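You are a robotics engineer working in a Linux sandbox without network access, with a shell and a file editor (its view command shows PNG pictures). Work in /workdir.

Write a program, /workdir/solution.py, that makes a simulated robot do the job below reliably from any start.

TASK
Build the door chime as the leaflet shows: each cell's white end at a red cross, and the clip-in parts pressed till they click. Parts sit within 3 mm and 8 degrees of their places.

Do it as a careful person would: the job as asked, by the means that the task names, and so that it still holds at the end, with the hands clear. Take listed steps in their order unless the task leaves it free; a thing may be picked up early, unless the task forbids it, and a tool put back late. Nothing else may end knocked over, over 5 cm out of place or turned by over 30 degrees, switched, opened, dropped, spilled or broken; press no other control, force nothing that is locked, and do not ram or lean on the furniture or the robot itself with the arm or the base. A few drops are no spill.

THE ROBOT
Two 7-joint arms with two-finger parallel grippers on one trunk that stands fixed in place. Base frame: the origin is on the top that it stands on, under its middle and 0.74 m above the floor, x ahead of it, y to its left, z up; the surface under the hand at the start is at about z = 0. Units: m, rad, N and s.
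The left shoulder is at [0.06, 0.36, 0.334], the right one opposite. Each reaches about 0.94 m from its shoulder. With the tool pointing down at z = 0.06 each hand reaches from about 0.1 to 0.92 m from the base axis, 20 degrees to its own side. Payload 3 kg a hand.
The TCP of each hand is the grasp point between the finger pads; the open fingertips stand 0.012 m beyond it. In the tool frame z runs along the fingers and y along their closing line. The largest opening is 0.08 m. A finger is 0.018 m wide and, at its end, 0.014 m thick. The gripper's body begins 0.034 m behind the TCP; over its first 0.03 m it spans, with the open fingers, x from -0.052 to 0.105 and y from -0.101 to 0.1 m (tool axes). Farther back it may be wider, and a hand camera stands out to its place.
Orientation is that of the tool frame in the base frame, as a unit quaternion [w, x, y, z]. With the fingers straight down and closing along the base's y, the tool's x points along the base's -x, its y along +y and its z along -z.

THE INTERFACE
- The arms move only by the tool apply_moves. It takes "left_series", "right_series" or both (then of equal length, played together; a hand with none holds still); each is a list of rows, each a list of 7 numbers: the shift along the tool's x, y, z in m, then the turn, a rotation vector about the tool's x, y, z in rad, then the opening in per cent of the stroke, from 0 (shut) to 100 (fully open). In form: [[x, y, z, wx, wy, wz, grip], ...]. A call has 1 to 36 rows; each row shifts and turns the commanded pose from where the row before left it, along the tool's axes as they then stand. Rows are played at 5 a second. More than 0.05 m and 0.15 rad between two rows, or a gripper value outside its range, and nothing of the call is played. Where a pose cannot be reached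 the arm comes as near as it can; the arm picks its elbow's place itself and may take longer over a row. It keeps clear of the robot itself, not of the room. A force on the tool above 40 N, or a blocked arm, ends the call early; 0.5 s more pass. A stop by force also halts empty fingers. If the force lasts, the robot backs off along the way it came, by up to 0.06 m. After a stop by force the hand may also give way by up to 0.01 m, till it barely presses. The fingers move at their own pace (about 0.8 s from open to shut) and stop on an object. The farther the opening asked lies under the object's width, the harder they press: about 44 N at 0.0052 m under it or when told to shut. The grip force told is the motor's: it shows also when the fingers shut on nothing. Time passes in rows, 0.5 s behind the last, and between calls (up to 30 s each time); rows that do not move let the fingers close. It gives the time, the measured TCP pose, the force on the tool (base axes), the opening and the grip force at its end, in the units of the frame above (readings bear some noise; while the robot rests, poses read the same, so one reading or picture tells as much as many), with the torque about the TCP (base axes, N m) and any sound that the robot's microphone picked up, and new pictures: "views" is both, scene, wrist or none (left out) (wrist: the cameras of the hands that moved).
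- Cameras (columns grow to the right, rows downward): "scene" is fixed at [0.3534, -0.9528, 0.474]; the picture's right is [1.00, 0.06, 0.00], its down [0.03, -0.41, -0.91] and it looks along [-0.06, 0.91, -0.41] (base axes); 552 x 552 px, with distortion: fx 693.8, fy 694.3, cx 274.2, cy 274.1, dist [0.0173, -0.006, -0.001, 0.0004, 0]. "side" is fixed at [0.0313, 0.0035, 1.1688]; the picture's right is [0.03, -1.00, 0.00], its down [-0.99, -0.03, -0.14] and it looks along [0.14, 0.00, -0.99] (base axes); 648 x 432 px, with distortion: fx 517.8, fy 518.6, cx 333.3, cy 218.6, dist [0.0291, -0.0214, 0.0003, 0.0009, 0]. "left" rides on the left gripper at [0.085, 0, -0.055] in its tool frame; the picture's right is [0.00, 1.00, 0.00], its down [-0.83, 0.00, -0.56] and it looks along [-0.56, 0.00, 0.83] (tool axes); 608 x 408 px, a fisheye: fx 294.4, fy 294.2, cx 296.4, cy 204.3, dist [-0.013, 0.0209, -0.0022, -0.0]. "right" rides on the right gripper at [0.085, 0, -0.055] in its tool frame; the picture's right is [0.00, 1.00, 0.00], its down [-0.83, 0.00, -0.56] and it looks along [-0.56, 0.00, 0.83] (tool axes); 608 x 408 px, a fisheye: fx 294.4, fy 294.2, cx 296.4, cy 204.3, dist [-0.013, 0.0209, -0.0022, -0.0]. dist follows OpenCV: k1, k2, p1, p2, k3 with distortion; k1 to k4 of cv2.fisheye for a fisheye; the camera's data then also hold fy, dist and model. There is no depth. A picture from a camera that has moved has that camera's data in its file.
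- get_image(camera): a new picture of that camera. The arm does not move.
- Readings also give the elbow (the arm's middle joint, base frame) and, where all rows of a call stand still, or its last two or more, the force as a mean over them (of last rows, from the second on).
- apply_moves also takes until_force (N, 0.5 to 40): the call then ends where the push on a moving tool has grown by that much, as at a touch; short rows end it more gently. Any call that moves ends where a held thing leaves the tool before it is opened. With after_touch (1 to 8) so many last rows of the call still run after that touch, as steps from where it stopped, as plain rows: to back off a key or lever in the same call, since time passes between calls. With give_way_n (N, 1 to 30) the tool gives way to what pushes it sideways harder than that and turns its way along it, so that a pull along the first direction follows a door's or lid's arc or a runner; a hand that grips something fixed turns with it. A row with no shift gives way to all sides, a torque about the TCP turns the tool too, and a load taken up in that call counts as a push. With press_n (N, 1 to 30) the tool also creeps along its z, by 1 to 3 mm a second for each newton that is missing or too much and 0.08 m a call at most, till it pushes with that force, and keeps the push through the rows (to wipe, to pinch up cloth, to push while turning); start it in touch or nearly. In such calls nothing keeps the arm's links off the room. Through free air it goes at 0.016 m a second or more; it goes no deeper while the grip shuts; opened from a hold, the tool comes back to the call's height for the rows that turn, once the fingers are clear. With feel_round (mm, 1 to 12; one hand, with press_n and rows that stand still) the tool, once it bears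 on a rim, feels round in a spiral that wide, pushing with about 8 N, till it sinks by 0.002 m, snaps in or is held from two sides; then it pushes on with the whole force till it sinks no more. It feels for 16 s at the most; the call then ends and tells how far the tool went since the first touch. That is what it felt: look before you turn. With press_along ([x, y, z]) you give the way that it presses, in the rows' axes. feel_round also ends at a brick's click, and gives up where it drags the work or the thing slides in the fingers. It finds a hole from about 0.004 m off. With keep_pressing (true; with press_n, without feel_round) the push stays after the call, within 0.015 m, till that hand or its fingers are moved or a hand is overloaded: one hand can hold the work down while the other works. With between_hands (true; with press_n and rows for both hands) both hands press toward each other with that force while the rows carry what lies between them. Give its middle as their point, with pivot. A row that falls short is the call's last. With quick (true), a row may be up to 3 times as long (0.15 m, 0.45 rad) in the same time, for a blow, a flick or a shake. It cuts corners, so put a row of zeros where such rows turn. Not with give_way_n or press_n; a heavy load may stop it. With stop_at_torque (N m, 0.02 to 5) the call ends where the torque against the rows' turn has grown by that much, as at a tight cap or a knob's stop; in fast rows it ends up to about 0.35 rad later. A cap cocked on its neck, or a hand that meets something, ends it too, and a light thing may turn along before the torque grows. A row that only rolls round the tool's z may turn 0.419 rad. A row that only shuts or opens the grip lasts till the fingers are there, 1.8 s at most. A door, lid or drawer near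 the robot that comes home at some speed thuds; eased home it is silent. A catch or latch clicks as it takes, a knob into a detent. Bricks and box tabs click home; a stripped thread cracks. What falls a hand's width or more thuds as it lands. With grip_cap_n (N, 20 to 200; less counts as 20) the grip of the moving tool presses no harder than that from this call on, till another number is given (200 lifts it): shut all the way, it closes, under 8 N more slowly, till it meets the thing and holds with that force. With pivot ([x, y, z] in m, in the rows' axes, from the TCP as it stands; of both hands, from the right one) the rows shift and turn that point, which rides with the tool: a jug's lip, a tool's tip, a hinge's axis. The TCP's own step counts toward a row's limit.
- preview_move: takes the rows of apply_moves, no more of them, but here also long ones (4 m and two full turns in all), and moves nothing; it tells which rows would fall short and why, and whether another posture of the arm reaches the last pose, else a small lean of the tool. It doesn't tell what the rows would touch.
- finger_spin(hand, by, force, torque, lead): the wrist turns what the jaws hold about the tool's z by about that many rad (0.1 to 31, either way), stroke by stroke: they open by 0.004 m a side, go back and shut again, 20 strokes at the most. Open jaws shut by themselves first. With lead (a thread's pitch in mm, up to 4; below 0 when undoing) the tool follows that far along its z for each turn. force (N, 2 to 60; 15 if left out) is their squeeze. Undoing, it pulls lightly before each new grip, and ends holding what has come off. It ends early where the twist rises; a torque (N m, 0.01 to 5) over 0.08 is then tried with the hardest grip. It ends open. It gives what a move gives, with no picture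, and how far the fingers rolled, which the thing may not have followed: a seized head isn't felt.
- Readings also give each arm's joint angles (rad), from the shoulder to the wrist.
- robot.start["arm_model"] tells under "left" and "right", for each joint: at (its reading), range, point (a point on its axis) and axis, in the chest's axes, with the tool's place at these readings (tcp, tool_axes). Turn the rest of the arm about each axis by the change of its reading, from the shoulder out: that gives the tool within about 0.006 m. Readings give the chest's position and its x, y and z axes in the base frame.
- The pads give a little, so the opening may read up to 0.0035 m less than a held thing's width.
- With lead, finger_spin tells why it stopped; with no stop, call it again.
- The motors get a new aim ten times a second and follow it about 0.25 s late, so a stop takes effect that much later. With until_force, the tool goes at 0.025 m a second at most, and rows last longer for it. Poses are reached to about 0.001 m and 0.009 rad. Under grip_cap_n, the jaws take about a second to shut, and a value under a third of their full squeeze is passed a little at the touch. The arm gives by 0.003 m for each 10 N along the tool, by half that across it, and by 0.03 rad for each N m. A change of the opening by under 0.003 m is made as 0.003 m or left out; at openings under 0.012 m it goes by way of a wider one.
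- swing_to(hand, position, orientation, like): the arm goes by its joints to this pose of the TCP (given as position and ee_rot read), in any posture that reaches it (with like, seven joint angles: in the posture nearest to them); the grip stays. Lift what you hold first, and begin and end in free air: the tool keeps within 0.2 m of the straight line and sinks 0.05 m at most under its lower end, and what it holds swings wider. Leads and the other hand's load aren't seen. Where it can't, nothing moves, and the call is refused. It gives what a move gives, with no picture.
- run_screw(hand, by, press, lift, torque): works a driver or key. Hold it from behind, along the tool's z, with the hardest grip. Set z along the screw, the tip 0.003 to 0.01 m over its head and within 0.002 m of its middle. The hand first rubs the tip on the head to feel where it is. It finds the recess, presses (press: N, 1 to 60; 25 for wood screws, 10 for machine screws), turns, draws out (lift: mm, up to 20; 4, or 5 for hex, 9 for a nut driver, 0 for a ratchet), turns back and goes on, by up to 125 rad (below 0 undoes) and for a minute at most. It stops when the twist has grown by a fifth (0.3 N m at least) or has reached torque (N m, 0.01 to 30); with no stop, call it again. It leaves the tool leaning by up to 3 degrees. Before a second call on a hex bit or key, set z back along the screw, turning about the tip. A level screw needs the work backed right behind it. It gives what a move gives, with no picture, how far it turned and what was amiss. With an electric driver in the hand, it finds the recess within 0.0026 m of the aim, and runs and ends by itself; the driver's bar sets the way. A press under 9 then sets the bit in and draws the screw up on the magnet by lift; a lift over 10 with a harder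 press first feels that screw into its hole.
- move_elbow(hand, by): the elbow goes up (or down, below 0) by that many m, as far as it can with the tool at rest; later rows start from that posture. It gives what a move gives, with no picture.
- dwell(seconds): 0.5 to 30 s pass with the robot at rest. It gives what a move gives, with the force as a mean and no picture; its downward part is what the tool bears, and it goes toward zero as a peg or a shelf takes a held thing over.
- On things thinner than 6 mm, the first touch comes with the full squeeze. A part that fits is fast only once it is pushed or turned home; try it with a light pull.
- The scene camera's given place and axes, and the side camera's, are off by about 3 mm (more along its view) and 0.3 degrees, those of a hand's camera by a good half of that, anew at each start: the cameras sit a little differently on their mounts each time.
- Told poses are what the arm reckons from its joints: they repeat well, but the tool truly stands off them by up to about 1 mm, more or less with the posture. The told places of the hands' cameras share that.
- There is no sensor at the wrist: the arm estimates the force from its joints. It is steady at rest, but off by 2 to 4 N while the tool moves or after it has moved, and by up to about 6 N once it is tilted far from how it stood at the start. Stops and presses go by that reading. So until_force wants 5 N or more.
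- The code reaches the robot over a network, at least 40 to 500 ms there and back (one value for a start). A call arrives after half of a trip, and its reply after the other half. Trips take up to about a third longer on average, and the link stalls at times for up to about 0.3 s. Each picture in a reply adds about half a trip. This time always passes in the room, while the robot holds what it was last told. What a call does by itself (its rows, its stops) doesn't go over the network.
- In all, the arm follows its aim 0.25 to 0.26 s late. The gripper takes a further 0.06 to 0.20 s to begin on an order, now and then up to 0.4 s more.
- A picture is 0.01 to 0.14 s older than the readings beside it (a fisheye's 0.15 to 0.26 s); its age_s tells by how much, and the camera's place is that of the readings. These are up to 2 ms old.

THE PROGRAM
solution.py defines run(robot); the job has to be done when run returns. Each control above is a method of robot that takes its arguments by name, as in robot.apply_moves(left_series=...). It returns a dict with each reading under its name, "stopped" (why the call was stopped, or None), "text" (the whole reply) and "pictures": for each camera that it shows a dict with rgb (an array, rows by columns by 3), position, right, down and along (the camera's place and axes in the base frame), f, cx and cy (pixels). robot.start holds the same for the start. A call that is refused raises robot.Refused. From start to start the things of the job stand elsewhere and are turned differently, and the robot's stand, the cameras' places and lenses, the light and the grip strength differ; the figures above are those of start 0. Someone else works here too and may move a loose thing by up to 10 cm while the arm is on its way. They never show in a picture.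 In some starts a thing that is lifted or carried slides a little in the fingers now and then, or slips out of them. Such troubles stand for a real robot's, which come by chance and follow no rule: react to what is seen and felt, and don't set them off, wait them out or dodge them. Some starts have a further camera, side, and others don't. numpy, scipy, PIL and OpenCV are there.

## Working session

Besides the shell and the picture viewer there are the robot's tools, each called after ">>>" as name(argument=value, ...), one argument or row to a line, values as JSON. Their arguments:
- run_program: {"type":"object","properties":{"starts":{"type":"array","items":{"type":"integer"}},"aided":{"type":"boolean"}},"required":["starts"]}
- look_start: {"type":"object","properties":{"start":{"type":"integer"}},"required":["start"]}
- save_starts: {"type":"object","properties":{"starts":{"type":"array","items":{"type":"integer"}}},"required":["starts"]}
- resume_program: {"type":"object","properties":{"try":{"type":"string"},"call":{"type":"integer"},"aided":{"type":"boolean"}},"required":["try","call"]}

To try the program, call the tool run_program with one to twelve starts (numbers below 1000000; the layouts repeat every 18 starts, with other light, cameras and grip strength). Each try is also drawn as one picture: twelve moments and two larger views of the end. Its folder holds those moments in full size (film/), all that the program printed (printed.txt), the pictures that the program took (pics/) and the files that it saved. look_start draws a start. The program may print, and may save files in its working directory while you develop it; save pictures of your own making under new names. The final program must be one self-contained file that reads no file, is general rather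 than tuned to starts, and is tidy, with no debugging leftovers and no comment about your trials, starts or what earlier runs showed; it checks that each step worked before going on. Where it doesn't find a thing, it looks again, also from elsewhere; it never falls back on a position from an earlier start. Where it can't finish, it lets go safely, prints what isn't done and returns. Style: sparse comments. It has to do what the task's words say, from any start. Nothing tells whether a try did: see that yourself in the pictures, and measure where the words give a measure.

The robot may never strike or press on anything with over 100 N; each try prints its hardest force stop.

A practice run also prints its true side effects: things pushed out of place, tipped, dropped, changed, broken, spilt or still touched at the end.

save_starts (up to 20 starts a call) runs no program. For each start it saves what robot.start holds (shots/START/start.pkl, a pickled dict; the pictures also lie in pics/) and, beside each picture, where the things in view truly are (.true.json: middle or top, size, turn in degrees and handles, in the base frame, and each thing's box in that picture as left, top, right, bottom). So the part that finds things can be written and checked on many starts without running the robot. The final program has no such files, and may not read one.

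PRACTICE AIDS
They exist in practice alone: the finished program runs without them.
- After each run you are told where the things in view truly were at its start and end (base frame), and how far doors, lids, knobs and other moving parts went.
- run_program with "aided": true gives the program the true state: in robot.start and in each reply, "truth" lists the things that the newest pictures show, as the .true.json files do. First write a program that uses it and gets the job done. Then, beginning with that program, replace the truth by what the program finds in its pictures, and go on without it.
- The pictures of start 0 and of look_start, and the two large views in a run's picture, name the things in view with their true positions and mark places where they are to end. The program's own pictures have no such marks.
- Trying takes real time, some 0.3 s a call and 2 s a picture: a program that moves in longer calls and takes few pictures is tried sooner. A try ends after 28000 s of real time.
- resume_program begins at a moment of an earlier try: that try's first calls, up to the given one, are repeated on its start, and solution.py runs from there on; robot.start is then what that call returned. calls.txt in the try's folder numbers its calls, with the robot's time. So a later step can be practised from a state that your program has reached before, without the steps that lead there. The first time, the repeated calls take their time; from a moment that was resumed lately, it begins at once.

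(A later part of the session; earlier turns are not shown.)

```bash
cd /workdir; export OMP_NUM_THREADS=1; cat > exp/e8.py <<'E'


def run(robot):
    import time, pickle
    b = Builder(robot); rng = np.random.default_rng(1); data = []
    for arm in b.arms: arm.draw_back()
    for arm in b.arms: b.park(arm)
    for arm in b.arms[::-1]:
        t = time.time(); n = 0
        while n < 260 and time.time() - t < 420:
            own = n % 2
            base = (arm if own else b.other(arm)).chain.base[:3, 3]
            a, d = rng.uniform(-2.0, 2.0), rng.uniform(0.105, 0.2)
            lean = rng.choice([0, 20, 35, 52]) * DEG * rng.choice([-1, 1])
            tool = frame(base + (d * np.cos(a), d * np.sin(a), rng.choice([0.015, 0.04, 0.07])), yawed(rng.uniform(0, 7), rot(lean * EY) @ DOWN))
            q = arm.chain.postures(tool); q = q[arm.chain.slack(q) > 0.1]
            hand = hand_boxes(0.08)
            if not len(q) or tool[0, 3] < 0.07: continue
            room = Room(arm.chain, Boxes.around([]), Boxes.around([]), Boxes.around([]), b.other(arm).chain.links(b.other(arm).angles))
            g1, g2 = room.arm_gaps(q, hand).max(), hand.carried(tool[None]).gaps(room.detail).min()
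            if not -0.02 < min(g1, g2) < 0.039: continue
            try:
                r = robot.preview_move(**{arm.side + '_series': [[*step_between(np.eye(4), inverse(arm.pose) @ tool).tolist(), 100]]})['text']
            except robot.Refused as e:
                r = 'REFUSED ' + str(e)
            data.append(dict(side=arm.side, own=own, tool=tool, other=b.other(arm).angles, text=r, g=(g1, g2))); n += 1
            if n < 12: print(arm.side, own, round(g1, 3), round(g2, 3), r)
        print(n, time.time() - t)
    pickle.dump(data, open('prev.pkl', 'wb'))
E
./build.sh exp/log.py exp/e8.py
```

```text
1993 solution.py
```

>>> run_program(
  starts=[3],
  aided=true,
)

```text
start 3: the program ran to its end; ended at 79 s after 526 calls; force stops 0; side effects: none; picture: runs/018_start3/film.png
truly, at the start (base frame, m): long tone bar middle [0.45, 0.305, 0.019], turned -90.0 degrees; short tone bar middle [0.5, 0.305, 0.019], turned -90.0 degrees; chime cell middle [0.472, -0.197, 0.017], turned 180.0 degrees; chime cell middle [0.472, -0.283, 0.017], turned 180.0 degrees; bar mount middle [0.127, 0.261, 0.008], turned -29.0 degrees; bar mount middle [0.491, 0.091, 0.008], turned -169.0 degrees; bar mount middle [0.253, 0.226, 0.008], turned 150.0 degrees; bar mount middle [0.491, 0.181, 0.008], turned 109.0 degrees; long resonator middle [0.516, 0.013, 0.01], turned 173.0 degrees; short resonator middle [0.387, 0.312, 0.01], turned 122.0 degrees; striker coil middle [0.379, -0.423, 0.012], turned -95.0 degrees; striker coil middle [0.295, -0.282, 0.012], turned 150.0 degrees; terminal block middle [0.376, -0.36, 0.007], turned -102.0 degrees; cell strap middle [0.309, -0.184, 0.006], turned -89.0 degrees; door chime leaflet middle [0.696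, 0.052, 0.133], turned -90.0 degrees; chime back plate middle [0.345, 0.02, 0.022], turned -90.0 degrees
truly, at the end (base frame, m): long tone bar middle [0.45, 0.305, 0.019], turned -90.0 degrees; short tone bar middle [0.5, 0.305, 0.019], turned -90.0 degrees; chime cell middle [0.472, -0.197, 0.017], turned 180.0 degrees; chime cell middle [0.472, -0.283, 0.017], turned 180.0 degrees; bar mount middle [0.127, 0.261, 0.008], turned -29.0 degrees; bar mount middle [0.491, 0.091, 0.008], turned -169.0 degrees; bar mount middle [0.253, 0.226, 0.008], turned 150.0 degrees; bar mount middle [0.491, 0.181, 0.008], turned 109.0 degrees; long resonator middle [0.516, 0.013, 0.01], turned 173.0 degrees; short resonator middle [0.387, 0.312, 0.01], turned 122.0 degrees; striker coil middle [0.379, -0.423, 0.012], turned -95.0 degrees; striker coil middle [0.295, -0.282, 0.012], turned 150.0 degrees; terminal block middle [0.376, -0.36, 0.007], turned -102.0 degrees; cell strap middle [0.309, -0.184, 0.006], turned -89.0 degrees
; short by 0.354 m and 0.436 rad; no clear posture reaches the last pose from here; it does with the tool turned by [-0.332, 0.401, 0.0] rad about the base axes)
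left 1 0.01 -0.004 left hand would fall short: row 1 (row 1: joint 2, 4 at its end (1 is at the shoulder); short by 0.16 m and 0.087 rad; no clear posture reaches the last pose from here; it does with the tool turned by [-0.436, -0.297, 0.0] rad about the base axes)
left 0 0.035 -0.006 left hand would fall short: row 1 (row 1: the arm would meet the robot's body; short by 0.009 m and 0.0 rad; no clear posture reaches the last pose from here; it does with the tool turned by [-0.192, 0.175, 0.0] rad about the base axes)
left 1 0.028 0.01 left hand would fall short: row 1 (row 1: joint 2, 4 at its end (1 is at the shoulder); short by 0.203 m and 0.157 rad; no clear posture reaches the last pose from here; it does with the tool turned by [-0.122, 0.227, 0.0] rad about the base axes)
left 0 0.025 0.03 every row is in reach
left 1 0.064 0.013 left hand would fall short: row 1 (row 1: the arm would meet the robot's body; short by 0.052 m and 0.209 rad; no clear posture reaches the last pose from here; it does with the tool turned by [-0.14, -0.157, 0.14] rad about the base axes)
left 0 0.015 0.017 left hand would fall short: row 1 (row 1: the arm would meet the robot's body; short by 0.716 m and 1.693 rad; another posture of the arm reaches the last pose)
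left 1 0.025 0.011 left hand would fall short: row 1 (row 1: the arm would meet the robot's body; short by 0.015 m and 0.035 rad; no clear posture reaches the last pose from here; it does with the tool turned by [-0.157, -0.017, 0.209] rad about the base axes)
left 0 0.023 0.032 left hand would fall short: row 1 (row 1: the arm would meet the robot's body; short by 0.535 m and 1.082 rad; no clear posture reaches the last pose from here; it does with the tool turned by [-0.192, 0.175, 0.07] rad about the base axes)
left 1 0.033 0.008 left hand would fall short: row 1 (row 1: joint 2, 4 at its end (1 is at the shoulder); short by 0.344 m and 1.571 rad; no clear posture reaches the last pose from here; it does with the tool turned by [0.175, 0.192, 0.0] rad about the base axes)
left 0 -0.011 -0.014 left hand would fall short: row 1 (row 1: the arm would meet the robot's body; short by 0.632 m and 0.628 rad; no clear posture reaches the last pose from here; it does with the tool turned by [-0.244, -0.087, 0.0] rad about the base axes)
260 303.1214528083801
```

```bash
cd /workdir; export OMP_NUM_THREADS=1; cat > x.py <<'E'
from dev import *
import re,collections
D=pickle.load(open('runs/018_start3/prev.pkl','rb'))
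def cls(t): return 'ok' if 'every row' in t else 'other' if 'another posture' in t else 'no'
for own in (0,1):
    print('own',own,collections.Counter(cls(d['text']) for d in D if d['own']==own))
    print(collections.Counter(re.search(r'row 1: ([^;]*)',d['text']).group(1)[:30] for d in D if d['own']==own and 'row 1:' in d['text']).most_common(8))
    L=sorted([(min(d['g'][0]+.008,d['g'][1]+.005),cls(d['text'])) for d in D if d['own']==own])
    for lo in np.arange(-.015,.045,.005):
        c=collections.Counter(k for g,k in L if lo<=g<lo+.005); print('  %.0f'%(lo*1e3),dict(c))
E
python x.py
```

```text
own 0 Counter({'no': 150, 'other': 77, 'ok': 33})
[("the arm would meet the robot's", 173), ('the arm would meet the other a', 31), ('joint 2, 4 at its end (1 is at', 9), ('joint 2, 7 at its end (1 is at', 9), ('joint 7 at its end (1 is at th', 2), ('joint 1 at its end (1 is at th', 2), ('joint 1, 2 at its end (1 is at', 1)]
  -15 {'no': 21, 'other': 4, 'ok': 1}
  -10 {'no': 24, 'other': 10}
  -5 {'no': 21, 'other': 2}
  0 {'no': 33, 'other': 4, 'ok': 1}
  5 {'no': 19, 'other': 4, 'ok': 1}
  10 {'no': 15, 'other': 4}
  15 {'no': 11, 'other': 9, 'ok': 2}
  20 {'other': 9, 'no': 1, 'ok': 4}
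  25 {'other': 13, 'no': 3, 'ok': 6}
  30 {'ok': 12, 'other': 11, 'no': 1}
  35 {'ok': 3, 'other': 5}
  40 {'other': 2, 'ok': 3, 'no': 1}
own 1 Counter({'no': 152, 'other': 64, 'ok': 44})
[('joint 2, 4 at its end (1 is at', 124), ("the arm would meet the robot's", 72), ('joint 4 at its end (1 is at th', 13), ('joint 2, 7 at its end (1 is at', 4), ('joint 4, 7 at its end (1 is at', 3)]
  -15 {'no': 32}
  -10 {'no': 23}
  -5 {'no': 25, 'other': 3}
  0 {'no': 21, 'other': 6}
  5 {'ok': 8, 'other': 2, 'no': 17}
  10 {'ok': 6, 'no': 17, 'other': 10}
  15 {'other': 9, 'no': 11, 'ok': 3}
  20 {'other': 12, 'no': 2, 'ok': 2}
  25 {'no': 4, 'other': 8, 'ok': 7}
  30 {'other': 9, 'ok': 11}
  35 {'ok': 4, 'other': 3}
  40 {'ok': 3, 'other': 2}
```

```bash
cd /workdir; export OMP_NUM_THREADS=1; cat > x.py <<'E'
from dev import *
import re,collections
st=pickle.load(open('shots/0/start.pkl','rb')); C={k:Chain(k,st['arm_model'][k]) for k in('left','right')}
D=pickle.load(open('runs/018_start3/prev.pkl','rb'))
def cls(t): return 'ok' if 'every row' in t else 'other' if 'another posture' in t else 'no'
hand=hand_boxes(.08); rows=[]
for d in D:
    ch=C[d['side']]; oc=C['left' if d['side']=='right' else 'right']; T=d['tool']
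    hb=hand.carried(T[None]); g=np.array([hb.gaps(TRUNK[[j]]) for j in range(len(TRUNK.centres))])
    j,i=np.unravel_index(g.argmin(),g.shape)
    room=Room(ch,Boxes.around([]),Boxes.around([]),Boxes.around([]),oc.links(d['other']))
    q=ch.postures(T); q=q[ch.slack(q)>.03]; ga=room.arm_gaps(q,hand).max()+.008
    rows.append((min(g.min(),ga),g.min(),ga,j,i,cls(d['text']),d['own'],d['side'],T))
rows.sort(key=lambda r:r[0])
for r in rows:
    if (r[5]!='no' and r[0]<.012) or (r[5]=='no' and r[0]>.015):
        base=C[r[7]].base[:3,3]*(1 if r[6] else np.array([1,-1,1]))
        print('%5.1f tool %5.1f arm %5.1f trunk %d hand %d'%(r[0]*1e3,r[1]*1e3,r[2]*1e3,r[3],r[4]),r[5],'own',r[6],((r[8][:3,3]-base)*1e3).round(),'lean %.0f'%(np.arccos(-r[8][2,2])/DEG))
E
python x.py
```

```text
-11.9 tool  14.0 arm -11.9 trunk 3 hand 0 other own 0 [107. 146.  40.] lean 0
-11.1 tool  40.0 arm -11.1 trunk 0 hand 0 ok own 0 [163. -85.  40.] lean 0
-11.0 tool  10.3 arm -11.0 trunk 3 hand 0 other own 0 [ 47. 164.  40.] lean 52
-11.0 tool  40.0 arm -11.0 trunk 0 hand 0 other own 0 [136. 126.  40.] lean 0
-10.8 tool  21.1 arm -10.8 trunk 2 hand 8 other own 0 [ 91. -90.  70.] lean 35
 -9.0 tool  14.0 arm  -9.0 trunk 3 hand 0 other own 0 [ 87. 156.  40.] lean 0
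 -8.1 tool  38.9 arm  -8.1 trunk 15 hand 3 other own 0 [ 118. -157.   70.] lean 0
 -7.7 tool  40.0 arm  -7.7 trunk 0 hand 0 other own 0 [  90. -176.   70.] lean 52
 -7.4 tool   1.3 arm  -7.4 trunk 3 hand 0 other own 0 [ 53. 192.  15.] lean 20
 -6.8 tool  25.6 arm  -6.8 trunk 5 hand 3 other own 0 [  12. -174.   40.] lean 35
 -6.4 tool  28.1 arm  -6.4 trunk 19 hand 0 other own 0 [168.  10.  40.] lean 0
 -6.0 tool  40.0 arm  -6.0 trunk 0 hand 0 other own 0 [166. -94.  40.] lean 0
 -5.2 tool  40.0 arm  -5.2 trunk 0 hand 0 other own 0 [ 84. 161.  40.] lean 0
 -5.0 tool  20.4 arm  -5.0 trunk 19 hand 0 other own 0 [172.  18.  40.] lean 0
 -3.0 tool  31.8 arm  -3.0 trunk 8 hand 4 other own 0 [130.  40.  40.] lean 35
 -1.2 tool  40.0 arm  -1.2 trunk 0 hand 0 other own 0 [157.  89.  15.] lean 0
  1.3 tool   1.3 arm  36.0 trunk 0 hand 0 other own 0 [  33. -194.   40.] lean 52
  1.6 tool   1.6 arm  27.6 trunk 3 hand 0 other own 1 [  26. -188.   15.] lean 0
  1.7 tool   1.7 arm  46.4 trunk 2 hand 0 other own 1 [ 38. 196.  15.] lean 20
  2.4 tool  40.0 arm   2.4 trunk 0 hand 0 other own 0 [151. 108.  15.] lean 0
  3.3 tool   3.3 arm  11.0 trunk 2 hand 0 other own 1 [115. 160.  15.] lean 20
  3.4 tool  40.0 arm   3.4 trunk 0 hand 0 other own 0 [  29. -179.   70.] lean 0
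  3.5 tool  21.4 arm   3.5 trunk 9 hand 0 ok own 0 [171. -57.  15.] lean 0
  4.0 tool   4.0 arm  45.2 trunk 3 hand 3 other own 1 [ 106. -129.   15.] lean 0
  4.9 tool  14.0 arm   4.9 trunk 8 hand 0 other own 1 [151. -35.  40.] lean nan
  5.0 tool   5.0 arm  63.4 trunk 3 hand 4 ok own 1 [ 48. -99.  40.] lean 52
  5.9 tool   5.9 arm  48.7 trunk 8 hand 0 other own 1 [ 141. -124.   15.] lean 20
  6.4 tool   6.4 arm  57.8 trunk 9 hand 0 ok own 1 [113. 143.  15.] lean 35
  6.6 tool   6.6 arm  48.3 trunk 19 hand 8 ok own 1 [  27. -128.   15.] lean 52
  6.8 tool  24.3 arm   6.8 trunk 3 hand 8 other own 1 [ 29. 152.  70.] lean 20
  6.9 tool   6.9 arm  13.0 trunk 18 hand 0 other own 1 [112. 151.  15.] lean 20
  7.1 tool   7.1 arm  45.2 trunk 3 hand 0 other own 1 [121. 114.  40.] lean 52
  7.4 tool   7.4 arm  48.3 trunk 2 hand 8 ok own 1 [69. 89. 15.] lean 52
  7.7 tool   7.7 arm  66.7 trunk 3 hand 0 ok own 1 [  74. -180.   15.] lean 20
  8.2 tool   8.2 arm  13.7 trunk 8 hand 0 other own 0 [158. -72.  15.] lean 35
  8.6 tool   8.6 arm  48.4 trunk 13 hand 0 ok own 1 [ 14. 170.  40.] lean 52
  8.6 tool  40.0 arm   8.6 trunk 0 hand 0 other own 0 [161.  59.  70.] lean 35
  8.7 tool  40.0 arm   8.7 trunk 0 hand 0 other own 0 [147.  42.  40.] lean 35
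  9.7 tool   9.7 arm  35.6 trunk 17 hand 0 other own 0 [ 89. 154.  15.] lean 20
  9.9 tool   9.9 arm  32.1 trunk 16 hand 8 ok own 1 [142. -28.  15.] lean 52
 10.2 tool  10.2 arm  41.3 trunk 19 hand 0 other own 0 [ 164. -108.   15.] lean 35
 10.3 tool  10.3 arm  32.1 trunk 16 hand 0 ok own 1 [148. -70.  15.] lean 52
 10.3 tool  40.0 arm  10.3 trunk 0 hand 0 other own 0 [167.  61.  70.] lean 35
 10.7 tool  10.7 arm  32.1 trunk 10 hand 0 ok own 0 [  48. -192.   15.] lean 52
 11.3 tool  29.0 arm  11.3 trunk 2 hand 3 other own 0 [  70. -182.   40.] lean 0
 11.3 tool  11.3 arm  32.1 trunk 19 hand 4 ok own 1 [  89. -100.   15.] lean 52
 15.1 tool  15.1 arm  29.2 trunk 16 hand 3 no own 0 [194.   2.  15.] lean 0
 15.1 tool  18.9 arm  15.1 trunk 21 hand 0 no own 0 [114. 144.  70.] lean 20
 15.5 tool  15.5 arm  23.7 trunk 15 hand 3 no own 1 [171.  26.  70.] lean 0
 15.6 tool  27.1 arm  15.6 trunk 15 hand 3 no own 0 [ 101. -140.   70.] lean 20
 15.7 tool  15.7 arm  27.3 trunk 23 hand 0 no own 1 [162. -94.  70.] lean 20
 15.7 tool  15.7 arm  23.3 trunk 3 hand 0 no own 0 [ 97. 109.  15.] lean 35
 15.9 tool  15.9 arm  46.4 trunk 18 hand 8 no own 1 [ 36. 144.  70.] lean 52
 15.9 tool  15.9 arm  20.7 trunk 12 hand 3 no own 1 [181.   6.  70.] lean 0
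 16.0 tool  16.0 arm  49.7 trunk 16 hand 4 no own 1 [100.  43.  70.] lean 52
 16.1 tool  16.1 arm  33.9 trunk 20 hand 3 no own 1 [163.  95.  40.] lean 0
 16.2 tool  16.2 arm  29.9 trunk 15 hand 3 no own 1 [144. -66.  40.] lean 20
 16.5 tool  16.5 arm  36.5 trunk 15 hand 3 no own 1 [184.  -3.  40.] lean 0
 16.7 tool  16.7 arm  37.5 trunk 14 hand 3 no own 1 [ 40. 135.  15.] lean 35
 16.8 tool  19.0 arm  16.8 trunk 14 hand 0 no own 0 [  97. -146.   70.] lean 35
 17.1 tool  17.1 arm  31.5 trunk 14 hand 3 no own 1 [  60. -183.   70.] lean 0
 17.1 tool  17.1 arm  73.3 trunk 8 hand 8 no own 1 [  86. -101.   40.] lean 52
 17.2 tool  17.2 arm  29.7 trunk 16 hand 4 no own 0 [120.  57.  70.] lean 35
 17.2 tool  23.5 arm  17.2 trunk 20 hand 3 no own 0 [166.  -8.  40.] lean 20
 18.0 tool  18.0 arm  33.0 trunk 8 hand 8 no own 1 [106.  63.  70.] lean 52
 18.4 tool  18.4 arm  27.2 trunk 23 hand 0 no own 1 [172. -89.  70.] lean 35
 19.0 tool  19.0 arm  40.0 trunk 8 hand 4 no own 0 [131.  32.  70.] lean 52
 19.8 tool  19.8 arm  31.7 trunk 12 hand 0 no own 1 [189.  15.  70.] lean 20
 19.9 tool  19.9 arm  72.3 trunk 8 hand 4 no own 1 [123.  16.  40.] lean 52
 20.2 tool  20.2 arm  33.3 trunk 17 hand 8 no own 1 [ 49. 113.  70.] lean 52
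 20.2 tool  20.2 arm  42.3 trunk 16 hand 8 no own 0 [134. -31.  70.] lean 52
 20.5 tool  20.5 arm  27.1 trunk 14 hand 3 no own 0 [  36. -163.   15.] lean 20
 21.5 tool  21.5 arm  22.3 trunk 14 hand 3 no own 0 [  38. -143.   15.] lean 35
 23.1 tool  23.1 arm  26.2 trunk 17 hand 8 no own 1 [129.  13.  40.] lean 20
 24.7 tool  24.7 arm  41.0 trunk 20 hand 3 no own 1 [165. -49.  40.] lean 20
 25.6 tool  25.6 arm  45.9 trunk 20 hand 3 no own 1 [184.  77.  40.] lean 0
 26.0 tool  29.9 arm  26.0 trunk 0 hand 3 no own 0 [  33. -185.   70.] lean 20
 26.0 tool  26.0 arm  31.5 trunk 13 hand 1 no own 1 [102.  79.  40.] lean 20
 26.1 tool  26.1 arm  34.2 trunk 15 hand 0 no own 1 [ 149. -130.   70.] lean 20
 27.1 tool  27.1 arm  40.4 trunk 20 hand 3 no own 1 [156.  97.  40.] lean 0
 27.1 tool  28.1 arm  27.1 trunk 13 hand 3 no own 0 [149.   1.  15.] lean 35
 28.1 tool  28.1 arm  31.1 trunk 15 hand 3 no own 0 [  99. -144.   15.] lean 20
 29.2 tool  29.2 arm  34.9 trunk 12 hand 3 no own 0 [174. -27.  15.] lean 20
 31.4 tool  37.5 arm  31.4 trunk 20 hand 1 no own 0 [139. -20.  40.] lean 20
 40.0 tool  40.0 arm  42.7 trunk 0 hand 0 no own 0 [160. -13.  70.] lean 20/workdir/x.py:18: RuntimeWarning: invalid value encountered in arccos
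  print('%5.1f tool %5.1f arm %5.1f trunk %d hand %d'%(r[0]*1e3,r[1]*1e3,r[2]*1e3,r[3],r[4]),r[5],'own',r[6],((r[8][:3,3]-base)*1e3).round(),'lean %.0f'%(np.arccos(-r[8][2,2])/DEG))
```

```bash
cd /workdir; export OMP_NUM_THREADS=1; cat > x.py <<'E'
from nw import *
for f in sorted(glob.glob('runs/017_*/noway*.pkl')):
    d,ch,r,(hand,load)=loadn(f)
    if not len(d['goals']): continue
    t=time.time(); route=joint_route(r,d['angles'],d['goals'],hand,load,np.random.default_rng(0))
    log=open(os.path.dirname(f)+'/log.txt').read().split('\n'); T=int(f[-8:-4])
    L=[l for l in log if 'noway' in l and abs(float(l.split()[0])-T)<60]
    L=min(L,key=lambda l:abs(float(l.split()[0])-T-.5))
    print(f[-21:],d['side'],'route',route and len(route),'%.1fs'%(time.time()-t),'from',d['angles'].round(1),'to',d['goals'][0].round(1),'\n      ended',L[20:])
E
python x.py
```

```text
start36/noway0224.pkl right route 4 0.2s from [ 0.8  0.3  0.4 -2.4 -0.3  2.7 -1.7] to [ 1.5  1.5 -1.9 -2.8  1.   1.2 -0.6] 
      ended ls 1 [1.53, 1.42, -2.05, -2.75, 0.83, 1.14, -0.59] (276.2 -416.7 254.1 mm)
start36/noway0847.pkl right route None 2.9s from [ 0.6  0.6  0.8 -2.2 -0.3  2.8 -0.8] to [ 0.  -0.8  1.8 -2.2 -0.3  2.3 -1.4] 
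      ended ls 5 [0.56, 0.6, 0.83, -2.19, -0.33, 2.76, -0.83] (121.7 232.0 124.1 mm)
start36/noway0875.pkl left route 1 0.0s from [ 0.9 -0.5  0.  -2.2  0.   1.8 -0. ] to [-1.4  0.3  0.5 -2.8  2.7  3.6  0.3] 
      ended ls 9 [-1.39, 0.15, 0.54, -2.77, 2.72, 3.55, 0.08] (148.5 187.0 92.6 mm)
start36/noway1023.pkl left route 2 0.1s from [ 0.9 -0.4  0.  -2.2  0.   1.8 -0. ] to [-0.4  0.4 -0.6 -2.7 -2.7  3.6  2.6] 
      ended ls 1 [-0.26, 0.43, -0.69, -2.67, -2.6, 3.64, 2.34] (191.4 226.8 60.7 mm)
start37/noway1030.pkl right route None 3.8s from [-0.9 -0.5 -0.  -2.2 -0.   1.8  0. ] to [-2.7 -1.5 -1.7 -1.4 -1.4  1.7  0.2] 
      ended ls 1 [-0.88, -0.45, -0.01, -2.2, -0.0, 1.75, 0.0] (319.3 -686.5 460.5 mm)
start38/noway0803.pkl right route 2 0.0s from [ 0.6  0.7  0.8 -2.  -0.   2.4  1.4] to [ 0.4  1.1  1.  -1.7 -0.4  2.   1.3] 
      ended ls 2 [0.41, 0.93, 0.99, -1.7, -0.29, 1.96, 1.26] (202.6 235.4 141.0 mm)
start38/noway0839.pkl right route None 4.2s from [ 0.3  0.7  0.9 -2.4 -0.8  2.8 -0.8] to [-0.3 -1.3  1.9 -2.1  0.8  2.   1.6] 
      ended ls 3 [-0.18, 0.63, 1.55, -2.43, -0.5, 2.49, -0.89] (108.1 141.1 218.1 mm)
start38/noway0875.pkl left route None 5.9s from [ 0.9 -0.4  0.  -2.2  0.   1.8 -0. ] to [-0.1 -0.7 -1.9 -2.9  2.7  3.1  2.1] 
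      ended ls 2 [0.88, -0.45, 0.02, -2.2, 0.0, 1.75, -0.01] (320.5 686.4 459.2 mm)
start38/noway1132.pkl left route 7 0.6s from [ 0.9 -0.4  0.  -2.2  0.   1.8 -0. ] to [ 0.4 -0.3 -2.3 -2.9 -2.2  3.6  0.3] 
      ended ls 4 [0.31, -0.22, -2.09, -2.86, -2.19, 3.56, 0.39] (188.1 129.6 137.4 mm)
start38/noway1133.pkl left route None 4.1s from [ 0.3 -0.2 -2.1 -2.9 -2.2  3.6  0.4] to [-0.3  0.2 -0.8 -2.6 -2.8  3.5  1.6] 
      ended ls 1 [0.31, -0.23, -2.1, -2.86, -2.19, 3.56, 0.39] (188.3 129.5 137.3 mm)
start38/noway1153.pkl left route None 3.2s from [ 0.3 -0.2 -2.1 -2.9 -2.2  3.6  0.4] to [ 0.9 -0.4  0.  -2.2  0.   1.8  0. ] 
      ended ls 1 [0.31, -0.23, -2.1, -2.86, -2.19, 3.56, 0.39] (188.3 129.6 137.3 mm)
start38/noway1177.pkl left route None 3.1s from [ 0.3 -0.2 -2.1 -2.9 -2.2  3.6  0.4] to [-0.7  0.1 -0.8 -2.4  0.1  2.5  3.2] 
      ended ls 1 [0.31, -0.23, -2.1, -2.86, -2.19, 3.56, 0.39] (188.3 129.6 137.3 mm)
start38/noway1200.pkl left route None 3.5s from [ 0.3 -0.2 -2.1 -2.9 -2.2  3.6  0.4] to [-0.7  0.1 -0.8 -2.4  0.1  2.5  3.2] 
      ended ls 5 [0.31, -0.22, -2.09, -2.86, -2.19, 3.57, 0.39] (188.3 129.5 137.9 mm)
start38/noway1221.pkl left route None 3.5s from [ 0.3 -0.2 -2.1 -2.9 -2.2  3.6  0.4] to [-0.7  0.1 -0.8 -2.4  0.1  2.5  3.2] 
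      ended ls 5 [0.32, -0.56, -2.07, -2.84, -1.77, 3.37, 0.55] (244.8 77.4 142.3 mm)
start38/noway1365.pkl left route 7 0.6s from [ 0.9 -0.5  0.  -2.2  0.   1.8 -0. ] to [ 0.4 -0.3 -2.3 -2.9 -2.2  3.6  0.3] 
      ended ls 4 [0.42, -0.25, -2.12, -2.87, -2.14, 3.45, 0.27] (200.7 131.4 119.7 mm)
start39/noway0151.pkl right route 1 0.0s from [-2.  -0.9  1.9 -2.5  1.3  2.3 -1.2] to [ 1.   0.2  0.  -2.2 -0.   2.5 -2.1] 
      ended ls 7 [-1.23, -0.68, 1.19, -2.46, 0.86, 2.13, -1.32] (525.1 -340.3 283.2 mm)
start39/noway0246.pkl left route 1 0.0s from [-1.   0.2  0.4 -2.1  2.7  3.6  0.6] to [-1.   0.6 -0.3 -1.6  0.2  2.2  2.7] 
      ended ls 4 [-0.94, 0.53, -0.34, -1.48, 0.25, 2.01, 2.67] (322.3 -295.1 288.1 mm)
start39/noway1210.pkl left route 1 0.0s from [ 0.9 -0.4  0.  -2.2  0.   1.7 -0. ] to [-1.   0.3  0.4 -2.8  2.8  3.6  0.2] 
      ended ls 9 [-1.06, 0.14, 0.44, -2.79, 2.72, 3.53, 0.04] (179.2 213.9 90.5 mm)
start39/noway1243.pkl right route None 3.2s from [ 0.2  1.2  1.2 -2.  -0.7  2.5 -0.8] to [ 0.1 -1.2  1.6 -2.3  0.4  2.5 -2. ] 
      ended ls 2 [0.2, 1.17, 1.19, -2.02, -0.74, 2.53, -0.83] (134.3 258.1 125.1 mm)
start39/noway1275.pkl left route 1 0.0s from [ 0.9 -0.5  0.  -2.2  0.   1.8 -0. ] to [-0.2  0.4 -0.8 -2.8 -2.7  3.6 -0.6] 
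      ended ls 9 [0.0, 0.27, -0.93, -2.8, -2.76, 3.57, -0.5] (161.3 243.7 85.0 mm)
start39/noway1340.pkl left route 1 0.0s from [ 0.9 -0.4  0.  -2.2  0.   1.7 -0. ] to [-1.5  0.3  0.6 -2.8  2.8  3.6 -0. ] 
      ended ls 9 [-1.48, 0.19, 0.7, -2.76, 2.74, 3.58, -0.17] (164.6 206.4 91.7 mm)
start39/noway1386.pkl left route 1 0.0s from [ 0.9 -0.4  0.  -2.2  0.   1.8 -0. ] to [-0.7  0.1 -0.2 -3.  -0.1  2.1 -0. ] 
      ended ls 9 [-0.63, -0.08, -0.23, -2.92, -0.09, 1.94, -0.01] (143.9 246.9 114.9 mm)
start39/noway1433.pkl right route 1 0.0s from [ 0.5  1.   0.8 -1.4  0.2  1.8  1.1] to [ 0.5  0.8  0.9 -2.1  0.1  3.  -1.6] 
      ended ls 10 [0.33, 0.97, 1.02, -2.06, -0.57, 2.75, -0.87] (143.4 264.1 110.8 mm)
start39/noway1468.pkl left route 1 0.0s from [ 0.9 -0.4  0.  -2.2  0.   1.7 -0. ] to [-0.5  0.3 -0.6 -2.8 -2.8  3.6 -0.5] 
      ended ls 11 [-0.27, 0.27, -0.8, -2.82, -2.68, 3.56, -0.45] (155.9 243.2 77.9 mm)
```

```bash
cd /workdir; export OMP_NUM_THREADS=1; cat > x.py <<'E'
from dev import *
import re,collections
from scipy.optimize import minimize
st=pickle.load(open('shots/0/start.pkl','rb')); C={k:Chain(k,st['arm_model'][k]) for k in('left','right')}
D=pickle.load(open('runs/018_start3/prev.pkl','rb'))
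hand=hand_boxes(.08)
HG=[[0],[1],[2,3],list(range(4,12))]
TG={'bar':[0],'pole':[1],'rear':[2,3],'mid':[4,5,6,7],'low':[8,9,10,11,16,17,18,19],'high':[12,13,14,15,20,21,22,23]}
F=[];Y=[];names=None
for d in D:
    ch=C[d['side']]; oc=C['left' if d['side']=='right' else 'right']; T=d['tool']; f={}
    hb=hand.carried(T[None])
    q=ch.postures(T,140); q=q[ch.slack(q)>.02]; L=ch.links(q); c=spheres(L); oth=spheres(oc.links(d['other'])[None])[0]; n=len(q)
    for t,j in TG.items():
        g=hb.gaps(TRUNK[j])
        for h,i in enumerate(HG): f['h%d-%s'%(h,t)]=np.full(n,g[i].min() if g[i].min()<.04 else .1)
        o=SPHERE_LINKS>=2
        f['arm-'+t]=(TRUNK[j].distances(c[:,o].reshape(-1,3)).min(1).reshape(n,-1)-RADII[o]).min(1)
    inner=SPHERE_LINKS<=1
    f['arm-other']=(np.linalg.norm(c[:,4:,None]-oth,axis=-1)-RADII[4:,None]-RADII).min((1,2))
    f['arm-own']=(np.linalg.norm(c[:,-10:,None]-c[:,None,inner],axis=-1)-RADII[-10:,None]-RADII[inner]).min((1,2))
    for h,i in enumerate(HG):
        f['h%d-own'%h]=(hb[i].distances(c[:,inner].reshape(-1,3)).min(1).reshape(n,-1)-RADII[inner]).min(1)
        f['h%d-other'%h]=np.full(n,(hb[i].distances(oth).min(1)-RADII).min())
    names=list(f); F.append(np.array(list(f.values())).T*1e3); Y.append('every row' in d['text'] or 'another posture' in d['text'])
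Y=np.array(Y); pickle.dump((F,Y,names),open('/tmp/F.pkl','wb'))
N=max(map(len,F)); A=np.array([np.vstack([f]+[f[-1:]]*(N-len(f))) for f in F])
def score(m): return (A-m).min(2).max(1)
def loss(m,s=2.5): 
    z=np.clip(score(m)/s,-6,6)*np.where(Y,1,-1); return np.log1p(np.exp(-z)).sum()+((m-15)**2).sum()/800
m=np.full(len(names),15.)
for it in range(4):
    for k in range(len(m)):
        c=np.arange(-60,50,2.); m[k]=c[np.argmin([loss(np.r_[m[:k],x,m[k+1:]]) for x in c])]
    print(loss(m),((score(m)>0)!=Y).sum())
act=collections.Counter()
for a in A:
    b=(a-m); p=b.min(1).argmax()
    if abs(b[p].min())<8: act[names[b[p].argmin()]]+=1
print([(n,x,act[n]) for n,x in zip(names,m) if act[n] or abs(x-15)>2])
s=score(m); print('false ok',np.sort(s[(s>0)&~Y]).round()); print('false no',np.sort(s[(s<0)&Y]).round())
E
python x.py
```

```text
124.96766008961163 50
109.05138416663272 42
106.44337540999409 42
106.33582398865997 42
[('h0-bar', np.float64(-2.0), 1), ('h2-bar', np.float64(34.0), 1), ('arm-bar', np.float64(12.0), 0), ('arm-pole', np.float64(-10.0), 1), ('h0-rear', np.float64(-2.0), 4), ('h1-rear', np.float64(12.0), 0), ('h2-rear', np.float64(8.0), 3), ('h3-rear', np.float64(0.0), 0), ('h0-mid', np.float64(6.0), 0), ('arm-mid', np.float64(10.0), 0), ('h0-low', np.float64(10.0), 27), ('h3-low', np.float64(18.0), 22), ('h0-high', np.float64(18.0), 30), ('h1-high', np.float64(32.0), 9), ('h2-high', np.float64(28.0), 26), ('arm-high', np.float64(16.0), 5), ('arm-other', np.float64(0.0), 0), ('arm-own', np.float64(10.0), 1), ('h0-other', np.float64(40.0), 13), ('h2-own', np.float64(38.0), 3), ('h2-other', np.float64(12.0), 0)]
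false ok [ 0.  0.  0.  1.  1.  1.  2.  2.  2.  4.  4.  5.  5.  5.  8. 28. 51.]
false no [-11.  -9.  -8.  -7.  -5.  -5.  -4.  -4.  -4.  -3.  -3.  -3.  -3.  -3.  -2.  -2.  -1.  -1.  -1.  -1.  -1.  -1.  -0.  -0.  -0.]
```

```bash
cd /workdir; export OMP_NUM_THREADS=1; cp -r src src_bak2; python - <<'E'
import re
p='src/d_arm.py'; s=open(p).read()
s=s.replace('''DOWN = np.diag([-1.0, 1.0, -1.0])
''','''DOWN = np.diag([-1.0, 1.0, -1.0])
UNTWISTED = np.array([9, 1.6, 1.7, 9, 1.9, 9, 9])
''')
s=s.replace('''        self.low, self.high = np.sort(self.angles(np.transpose(model["range"])), 0)
''','''        self.low, self.high = np.clip(np.sort(self.angles(np.transpose(model["range"])), 0), -UNTWISTED, UNTWISTED)
''')
open(p,'w').write(s)
p='src/e_room.py'; s=open(p).read()
s=s.replace('''TRUNK = Boxes.around([((-0.15, -0.028, 0.084), (0.066, 0.028, 0.1)), ((-0.025, -0.025, 0), (0.025, 0.025, 1.2))]
                     + [((-0.1, y - 0.095, 0), (0.075, y + 0.095, 0.06)) for y in (0.36, -0.36)])
TRUNK = sum([column((0.06, y, 0), *size) for y in (0.36, -0.36) for size in ((0.078, 0.06), (0.066, 0.14))], TRUNK + column((0, 0, 0), 0.047, 0.07))
''','''def trunk(berth):
    """The robot's fixed parts; berth: the distance that its controller keeps from the arms' bases."""
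    boxes = Boxes.around([((-0.15, -0.028, 0.084), (0.066, 0.028, 0.1)), ((-0.025, -0.025, 0), (0.025, 0.025, 1.2))]
                         + [((-0.1, y - 0.095, 0), (0.075, y + 0.095, 0.06)) for y in (0.36, -0.36)])
    bases = [column((0.06, y, 0), radius, height) for y in (0.36, -0.36) for radius, height in ((0.078 + berth / 2, 0.06), (0.066 + berth, 0.16))]
    return sum(bases, boxes + column((0, 0, 0), 0.047, 0.07))


TRUNK, TRUNK_BERTH = trunk(0.0), trunk(0.026)
''')
s=s.replace("large = large + TRUNK + hand_boxes","large = large + TRUNK_BERTH + hand_boxes")
s=s.replace("- RADII[4:, None] - RADII - 0.02","- RADII[4:, None] - RADII - 0.03")
s=s.replace("- RADII[-10:, None] - RADII[inner]","- RADII[-10:, None] - RADII[inner] - 0.01")
s=s.replace("np.r_[RADII[inner], RADII + 0.02]","np.r_[RADII[inner], RADII] - 0.033")
open(p,'w').write(s)
E
cat > pt.py <<'E'
"""planner-only test: python pt.py layouts|random N"""
from dev import *
import fake,sys,time,types
from truth import things
st=pickle.load(open('shots/0/start.pkl','rb'))
def bench(s,rng=None):
    plate,leaflet,parts=fake.world(S,s)
    b=Bench(types.SimpleNamespace(start=st)); b.plate,b.leaflet,b.loose=plate,leaflet,parts
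    for a in b.arms: a.angles=a.parking; a.pose=a.chain.links(a.parking)[7]
    b.holders=[holder_boxes(p) for p in parts if p.kind in(CELL,*BARS)]; b.clutter=[]
    if rng is not None:
        movable=[p for p in parts if p.kind not in(CELL,*BARS)]
        for p in movable:
            if rng.random()<.45:
                for _ in range(100):
                    a,d=rng.uniform(-1.35,1.35),rng.uniform(.118,.2); c=np.array([.06+d*np.cos(a),rng.choice([.36,-.36])+d*np.sin(a),0])
                    q=p.kind.resting(p.kind.rests[0],rng.uniform(0,7),c)
                    others=sum([bulk_box(o.kind.shape,o.pose) for o in parts if o is not p]+b.holders,bulk_box(PLATE,plate))
                    if bulk_box(p.kind.shape,q).gaps(others).min()>.035 and bulk_box(p.kind.shape,q).gaps(TRUNK).min()>.02: p.pose=q; break
    for p in parts: p.checked=True
    ch=table_chart(); pts=ch.points[::10,::10].reshape(-1,3); ok=(b.clearances(pts,parts)>.05)&(np.linalg.norm(pts-plate[:3,3],axis=1)<.62)&(pts[:,0]>.1)&(np.abs(pts[:,1]-plate[1,3])<.66)
    b.free=pts[ok]; return b
def play(b):
    out=[]; t=time.process_time()
    for kind,place in STEPS:
        c=[p for p in b.loose if p.kind is kind]
        if not c: continue
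        part=min(c,key=lambda p:min(a.strain(p.centre) for a in b.arms)); n=0; c0=part.centre
        while True:
            pl=Planner(b,part); m=pl.toward(place); n+=1
            if not m: d=min(np.linalg.norm(c0[:2]-(0.06,y)) for y in(.36,-.36)); out.append('FAIL:%s@%s d%.0f move %d seatings %d'%(kind.name,(c0[:2]*1e3).round(),d*1e3,n,len(pl.last_moves))); b.loose.remove(part); b.seated.append((kind,place)); break
            part.pose=m.pose
            if m.seat is not None: b.loose.remove(part); b.seated.append((kind,m.seat)); out.append(str(n)); break
    return ' '.join(out)+'  cpu %.0f'%(time.process_time()-t)
if __name__=='__main__':
    for s in eval(sys.argv[2]): print(s,play(bench(s%18,np.random.default_rng(s) if sys.argv[1]=='r' else None)),flush=True)
E
(python pt.py l "range(0,18,2)" > /tmp/a.txt 2>&1 & python pt.py l "range(1,18,2)" > /tmp/b.txt 2>&1; wait); sort -n /tmp/a.txt /tmp/b.txt
```

```text
0 3 2 3 1 1 3 4 FAIL:short resonator@[113. 238.] d133 move 1 seatings 8 3 FAIL:bar mount@[293. 220.] d272 move 1 seatings 0 3 3 1 1  cpu 14
1 2 3 2 1 1 1 FAIL:long resonator@[272. 530.] d272 move 2 seatings 4 3 3 FAIL:bar mount@[418. 390.] d359 move 2 seatings 4 2 3 FAIL:long tone bar@[450. 505.] d416 move 1 seatings 4 1  cpu 155
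2 3 2 FAIL:terminal block@[ 333. -503.] d308 move 1 seatings 4 FAIL:cell@[ 422. -433.] d369 move 1 seatings 2 1 FAIL:strap@[ 467. -487.] d426 move 1 seatings 4 3 3 FAIL:bar mount@[451. -93.] d473 move 2 seatings 12 3 3 3 1 1  cpu 278
3 2 3 2 1 1 1 3 3 3 3 2 3 1 1  cpu 4
4 2 2 2 1 1 2 4 3 3 3 3 3 1 1  cpu 5
5 2 3 3 1 1 1 FAIL:long resonator@[154. 536.] d200 move 2 seatings 4 2 3 FAIL:bar mount@[399. 571.] d399 move 1 seatings 4 3 3 FAIL:long tone bar@[450. 505.] d416 move 1 seatings 4 1  cpu 123
6 3 2 3 1 1 2 4 3 3 3 3 3 1 1  cpu 7
7 2 3 3 1 1 1 3 2 3 3 2 2 1 1  cpu 5
8 3 2 FAIL:terminal block@[ 307. -352.] d247 move 1 seatings 4 FAIL:cell@[ 422. -433.] d369 move 1 seatings 2 1 FAIL:strap@[ 231. -457.] d197 move 1 seatings 4 3 2 FAIL:bar mount@[ 436. -101.] d457 move 2 seatings 12 3 3 3 1 1  cpu 121
9 2 2 3 1 1 1 3 2 3 3 3 3 1 1  cpu 6
10 3 3 3 1 1 1 3 3 FAIL:bar mount@[93. 65.] d297 move 2 seatings 8 FAIL:bar mount@[380. 388.] d321 move 1 seatings 0 3 3 1 1  cpu 64
11 3 3 3 1 FAIL:cell@[ 472. -347.] d412 move 1 seatings 2 FAIL:strap@[ 217. -528.] d230 move 1 seatings 4 3 3 3 2 3 2 1 1  cpu 48
12 3 2 3 1 1 1 4 3 3 3 3 3 1 1  cpu 6
13 2 3 3 1 1 1 3 3 3 3 2 3 1 1  cpu 4
14 2 2 3 1 1 2 3 3 3 3 2 2 1 1  cpu 7
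15 3 3 2 1 1 1 3 3 3 3 3 3 1 1  cpu 6
16 3 3 3 1 1 1 3 3 3 3 3 3 1 1  cpu 7
17 2 3 3 1 1 2 3 3 3 3 3 3 1 1  cpu 7
```

```bash
cd /workdir; export OMP_NUM_THREADS=1; cat > x.py <<'E'
from pt import *
b=bench(1); 
for k,pl in STEPS[:12]:
    p=[p for p in b.loose if p.kind is k][0]; b.loose.remove(p); b.seated.append((k,pl))
k,place=STEPS[12]; part=[p for p in b.loose if p.kind is k][0]
P=Planner(b,part); print([(m.arm.side) for m in P.seatings(place)])
arm=b.arms[0]; ch=arm.chain; room=P.rooms[arm]
ch.low,ch.high=np.sort(ch.angles(np.transpose(st['arm_model']['left']['range'])),0)
for g in seat_grips(k):
    T=shifted(b.plate@place@g.pose,.006*EZ); print(T[:3,3],T[:3,0])
    q=ch.postures(T); q=q[ch.slack(q)>.12]; gaps=room.arm_gaps(q,hand_boxes(.007))
    poses=line(T,shifted(T,.14*EZ)); path,c=trace(room,q,poses,hand_boxes(.007),.15)
    for a,g_,n in zip(q,gaps,c): print('   ',a.round(2),'%.0f'%(g_*1e3),n)
E
python x.py
```

```text
['right', 'right', 'right', 'right']
[0.29 0.24 0.05] [-0.  1.  0.]
    [-0.7   0.31  0.36 -2.61  2.72  3.41 -1.51] 53 1
    [-0.74  0.31  0.42 -2.62  2.65  3.41 -1.43] 53 2
    [-0.78  0.31  0.48 -2.63  2.58  3.41 -1.35] 53 3
    [-0.82  0.32  0.54 -2.64  2.52  3.42 -1.27] 53 3
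    [-0.87  0.32  0.6  -2.66  2.45  3.42 -1.19] 53 4
    [-0.91  0.33  0.66 -2.67  2.38  3.43 -1.11] 53 4
    [-0.96  0.33  0.72 -2.68  2.31  3.44 -1.03] 53 5
    [-1.02  0.35  0.78 -2.7   2.23  3.45 -0.95] 53 5
    [-1.07  0.36  0.85 -2.72  2.16  3.46 -0.87] 53 5
    [-1.13  0.38  0.92 -2.73  2.08  3.48 -0.79] 53 4
    [-1.2   0.4   0.99 -2.75  2.    3.51 -0.71] 53 3
    [-1.27  0.44  1.06 -2.77  1.92  3.55 -0.63] 53 2
    [ 0.37  0.45 -1.08 -2.77 -1.9   3.56  2.84] 9 2
    [ 0.3   0.41 -1.   -2.76 -1.99  3.52  2.92] 20 3
    [ 0.23  0.38 -0.93 -2.74 -2.07  3.49  3.  ] 32 4
    [ 0.17  0.36 -0.86 -2.72 -2.14  3.47  3.08] 44 4
    [ 0.12  0.35 -0.8  -2.7  -2.22  3.45  3.16] 53 4
    [ 0.06  0.34 -0.73 -2.69 -2.29  3.44  3.24] 53 3
    [ 0.01  0.33 -0.67 -2.67 -2.36  3.43  3.33] 53 2
    [-0.03  0.32 -0.61 -2.66 -2.43  3.42  3.41] 53 1
    [-0.08  0.32 -0.55 -2.64 -2.5   3.42  3.49] 53 1
    [ 2.4  -0.31 -2.72 -2.62  2.65  3.41 -1.43] 53 2
    [ 2.36 -0.31 -2.66 -2.63  2.58  3.41 -1.35] 53 3
    [ 2.32 -0.32 -2.6  -2.64  2.52  3.42 -1.27] 53 3
    [ 2.27 -0.32 -2.54 -2.66  2.45  3.42 -1.19] 53 4
    [ 2.23 -0.33 -2.48 -2.67  2.38  3.43 -1.11] 53 4
    [ 2.18 -0.33 -2.42 -2.68  2.31  3.44 -1.03] 53 5
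    [ 2.13 -0.35 -2.36 -2.7   2.23  3.45 -0.95] 53 5
    [ 2.07 -0.36 -2.29 -2.72  2.16  3.46 -0.87] 53 5
    [ 2.01 -0.38 -2.23 -2.73  2.08  3.48 -0.79] 53 4
    [ 1.95 -0.4  -2.16 -2.75  2.    3.51 -0.71] 53 3
    [ 1.87 -0.44 -2.08 -2.77  1.92  3.55 -0.63] 53 2
[0.29 0.2  0.05] [ 0. -1.  0.]
    [-2.62  1.52  1.28 -2.91 -1.84  1.69 -1.27] -29 0
    [-2.46  0.99  1.32 -2.89 -1.65  2.2  -1.19] -35 0
    [ 0.16  0.49 -1.   -2.66 -2.    3.59 -0.3 ] 49 1
    [ 0.09  0.45 -0.92 -2.64 -2.09  3.55 -0.22] 61 2
    [ 0.03  0.43 -0.85 -2.63 -2.17  3.53 -0.14] 74 3
    [-0.03  0.41 -0.78 -2.61 -2.25  3.51 -0.06] 85 4
    [-0.09  0.39 -0.72 -2.59 -2.32  3.49  0.02] 85 4
    [-0.14  0.38 -0.65 -2.58 -2.4   3.48  0.1 ] 85 5
    [-0.19  0.37 -0.59 -2.57 -2.47  3.47  0.18] 85 5
    [-0.24  0.36 -0.52 -2.55 -2.54  3.46  0.26] 85 4
    [-0.28  0.36 -0.46 -2.54 -2.61  3.46  0.34] 85 3
    [-0.33  0.35 -0.4  -2.53 -2.68  3.45  0.42] 85 2
    [-0.88  0.35  0.38 -2.53  2.7   3.45  1.47] 85 2
    [-0.93  0.36  0.44 -2.54  2.63  3.46  1.55] 85 3
    [-0.97  0.36  0.51 -2.55  2.56  3.46  1.63] 85 4
    [-1.02  0.37  0.57 -2.56  2.49  3.47  1.71] 85 4
    [-1.07  0.38  0.63 -2.58  2.42  3.48  1.79] 85 5
    [-1.12  0.39  0.7  -2.59  2.34  3.49  1.87] 85 4
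    [-1.18  0.4   0.76 -2.61  2.27  3.5   1.95] 85 4
    [-1.23  0.42  0.83 -2.62  2.19  3.52  2.04] 85 3
    [-1.3   0.44  0.9  -2.64  2.11  3.54  2.12] 85 3
    [-1.36  0.47  0.97 -2.66  2.03  3.58  2.2 ] 85 2
    [ 1.36  1.41 -1.3  -2.9   1.8   1.79  3.16] 41 10
    [-2.07  0.32  1.1  -2.91 -1.3   2.84 -1.27] -35 0
    [-2.3   0.6   1.26 -2.89 -1.49  2.57 -1.19] -36 0
    [ 0.9   0.37 -1.14 -2.9   1.35  2.8   3.16] 47 0
    [ 0.52 -1.52 -1.86 -2.91 -1.84  1.69 -1.27] -29 0
    [ 0.68 -0.99 -1.82 -2.89 -1.65  2.2  -1.19] -35 0
    [ 2.21 -0.36 -2.7  -2.54  2.63  3.46  1.55] 85 3
    [ 2.17 -0.36 -2.64 -2.55  2.56  3.46  1.63] 85 4
    [ 2.12 -0.37 -2.57 -2.56  2.49  3.47  1.71] 85 4
    [ 2.07 -0.38 -2.51 -2.58  2.42  3.48  1.79] 85 5
    [ 2.02 -0.39 -2.44 -2.59  2.34  3.49  1.87] 85 4
    [ 1.97 -0.4  -2.38 -2.61  2.27  3.5   1.95] 85 4
    [ 1.91 -0.42 -2.31 -2.62  2.19  3.52  2.04] 85 3
    [ 1.85 -0.44 -2.24 -2.64  2.11  3.54  2.12] 85 3
    [ 1.78 -0.47 -2.17 -2.66  2.03  3.58  2.2 ] 85 2
    [-1.78 -1.41  1.84 -2.9   1.8   1.79  3.16] 41 10
    [ 1.08 -0.32 -2.04 -2.91 -1.3   2.84 -1.27] -35 0
    [ 0.84 -0.6  -1.88 -2.89 -1.49  2.57 -1.19] -36 0
    [-2.24 -0.37  2.   -2.9   1.35  2.8   3.16] 47 0
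```

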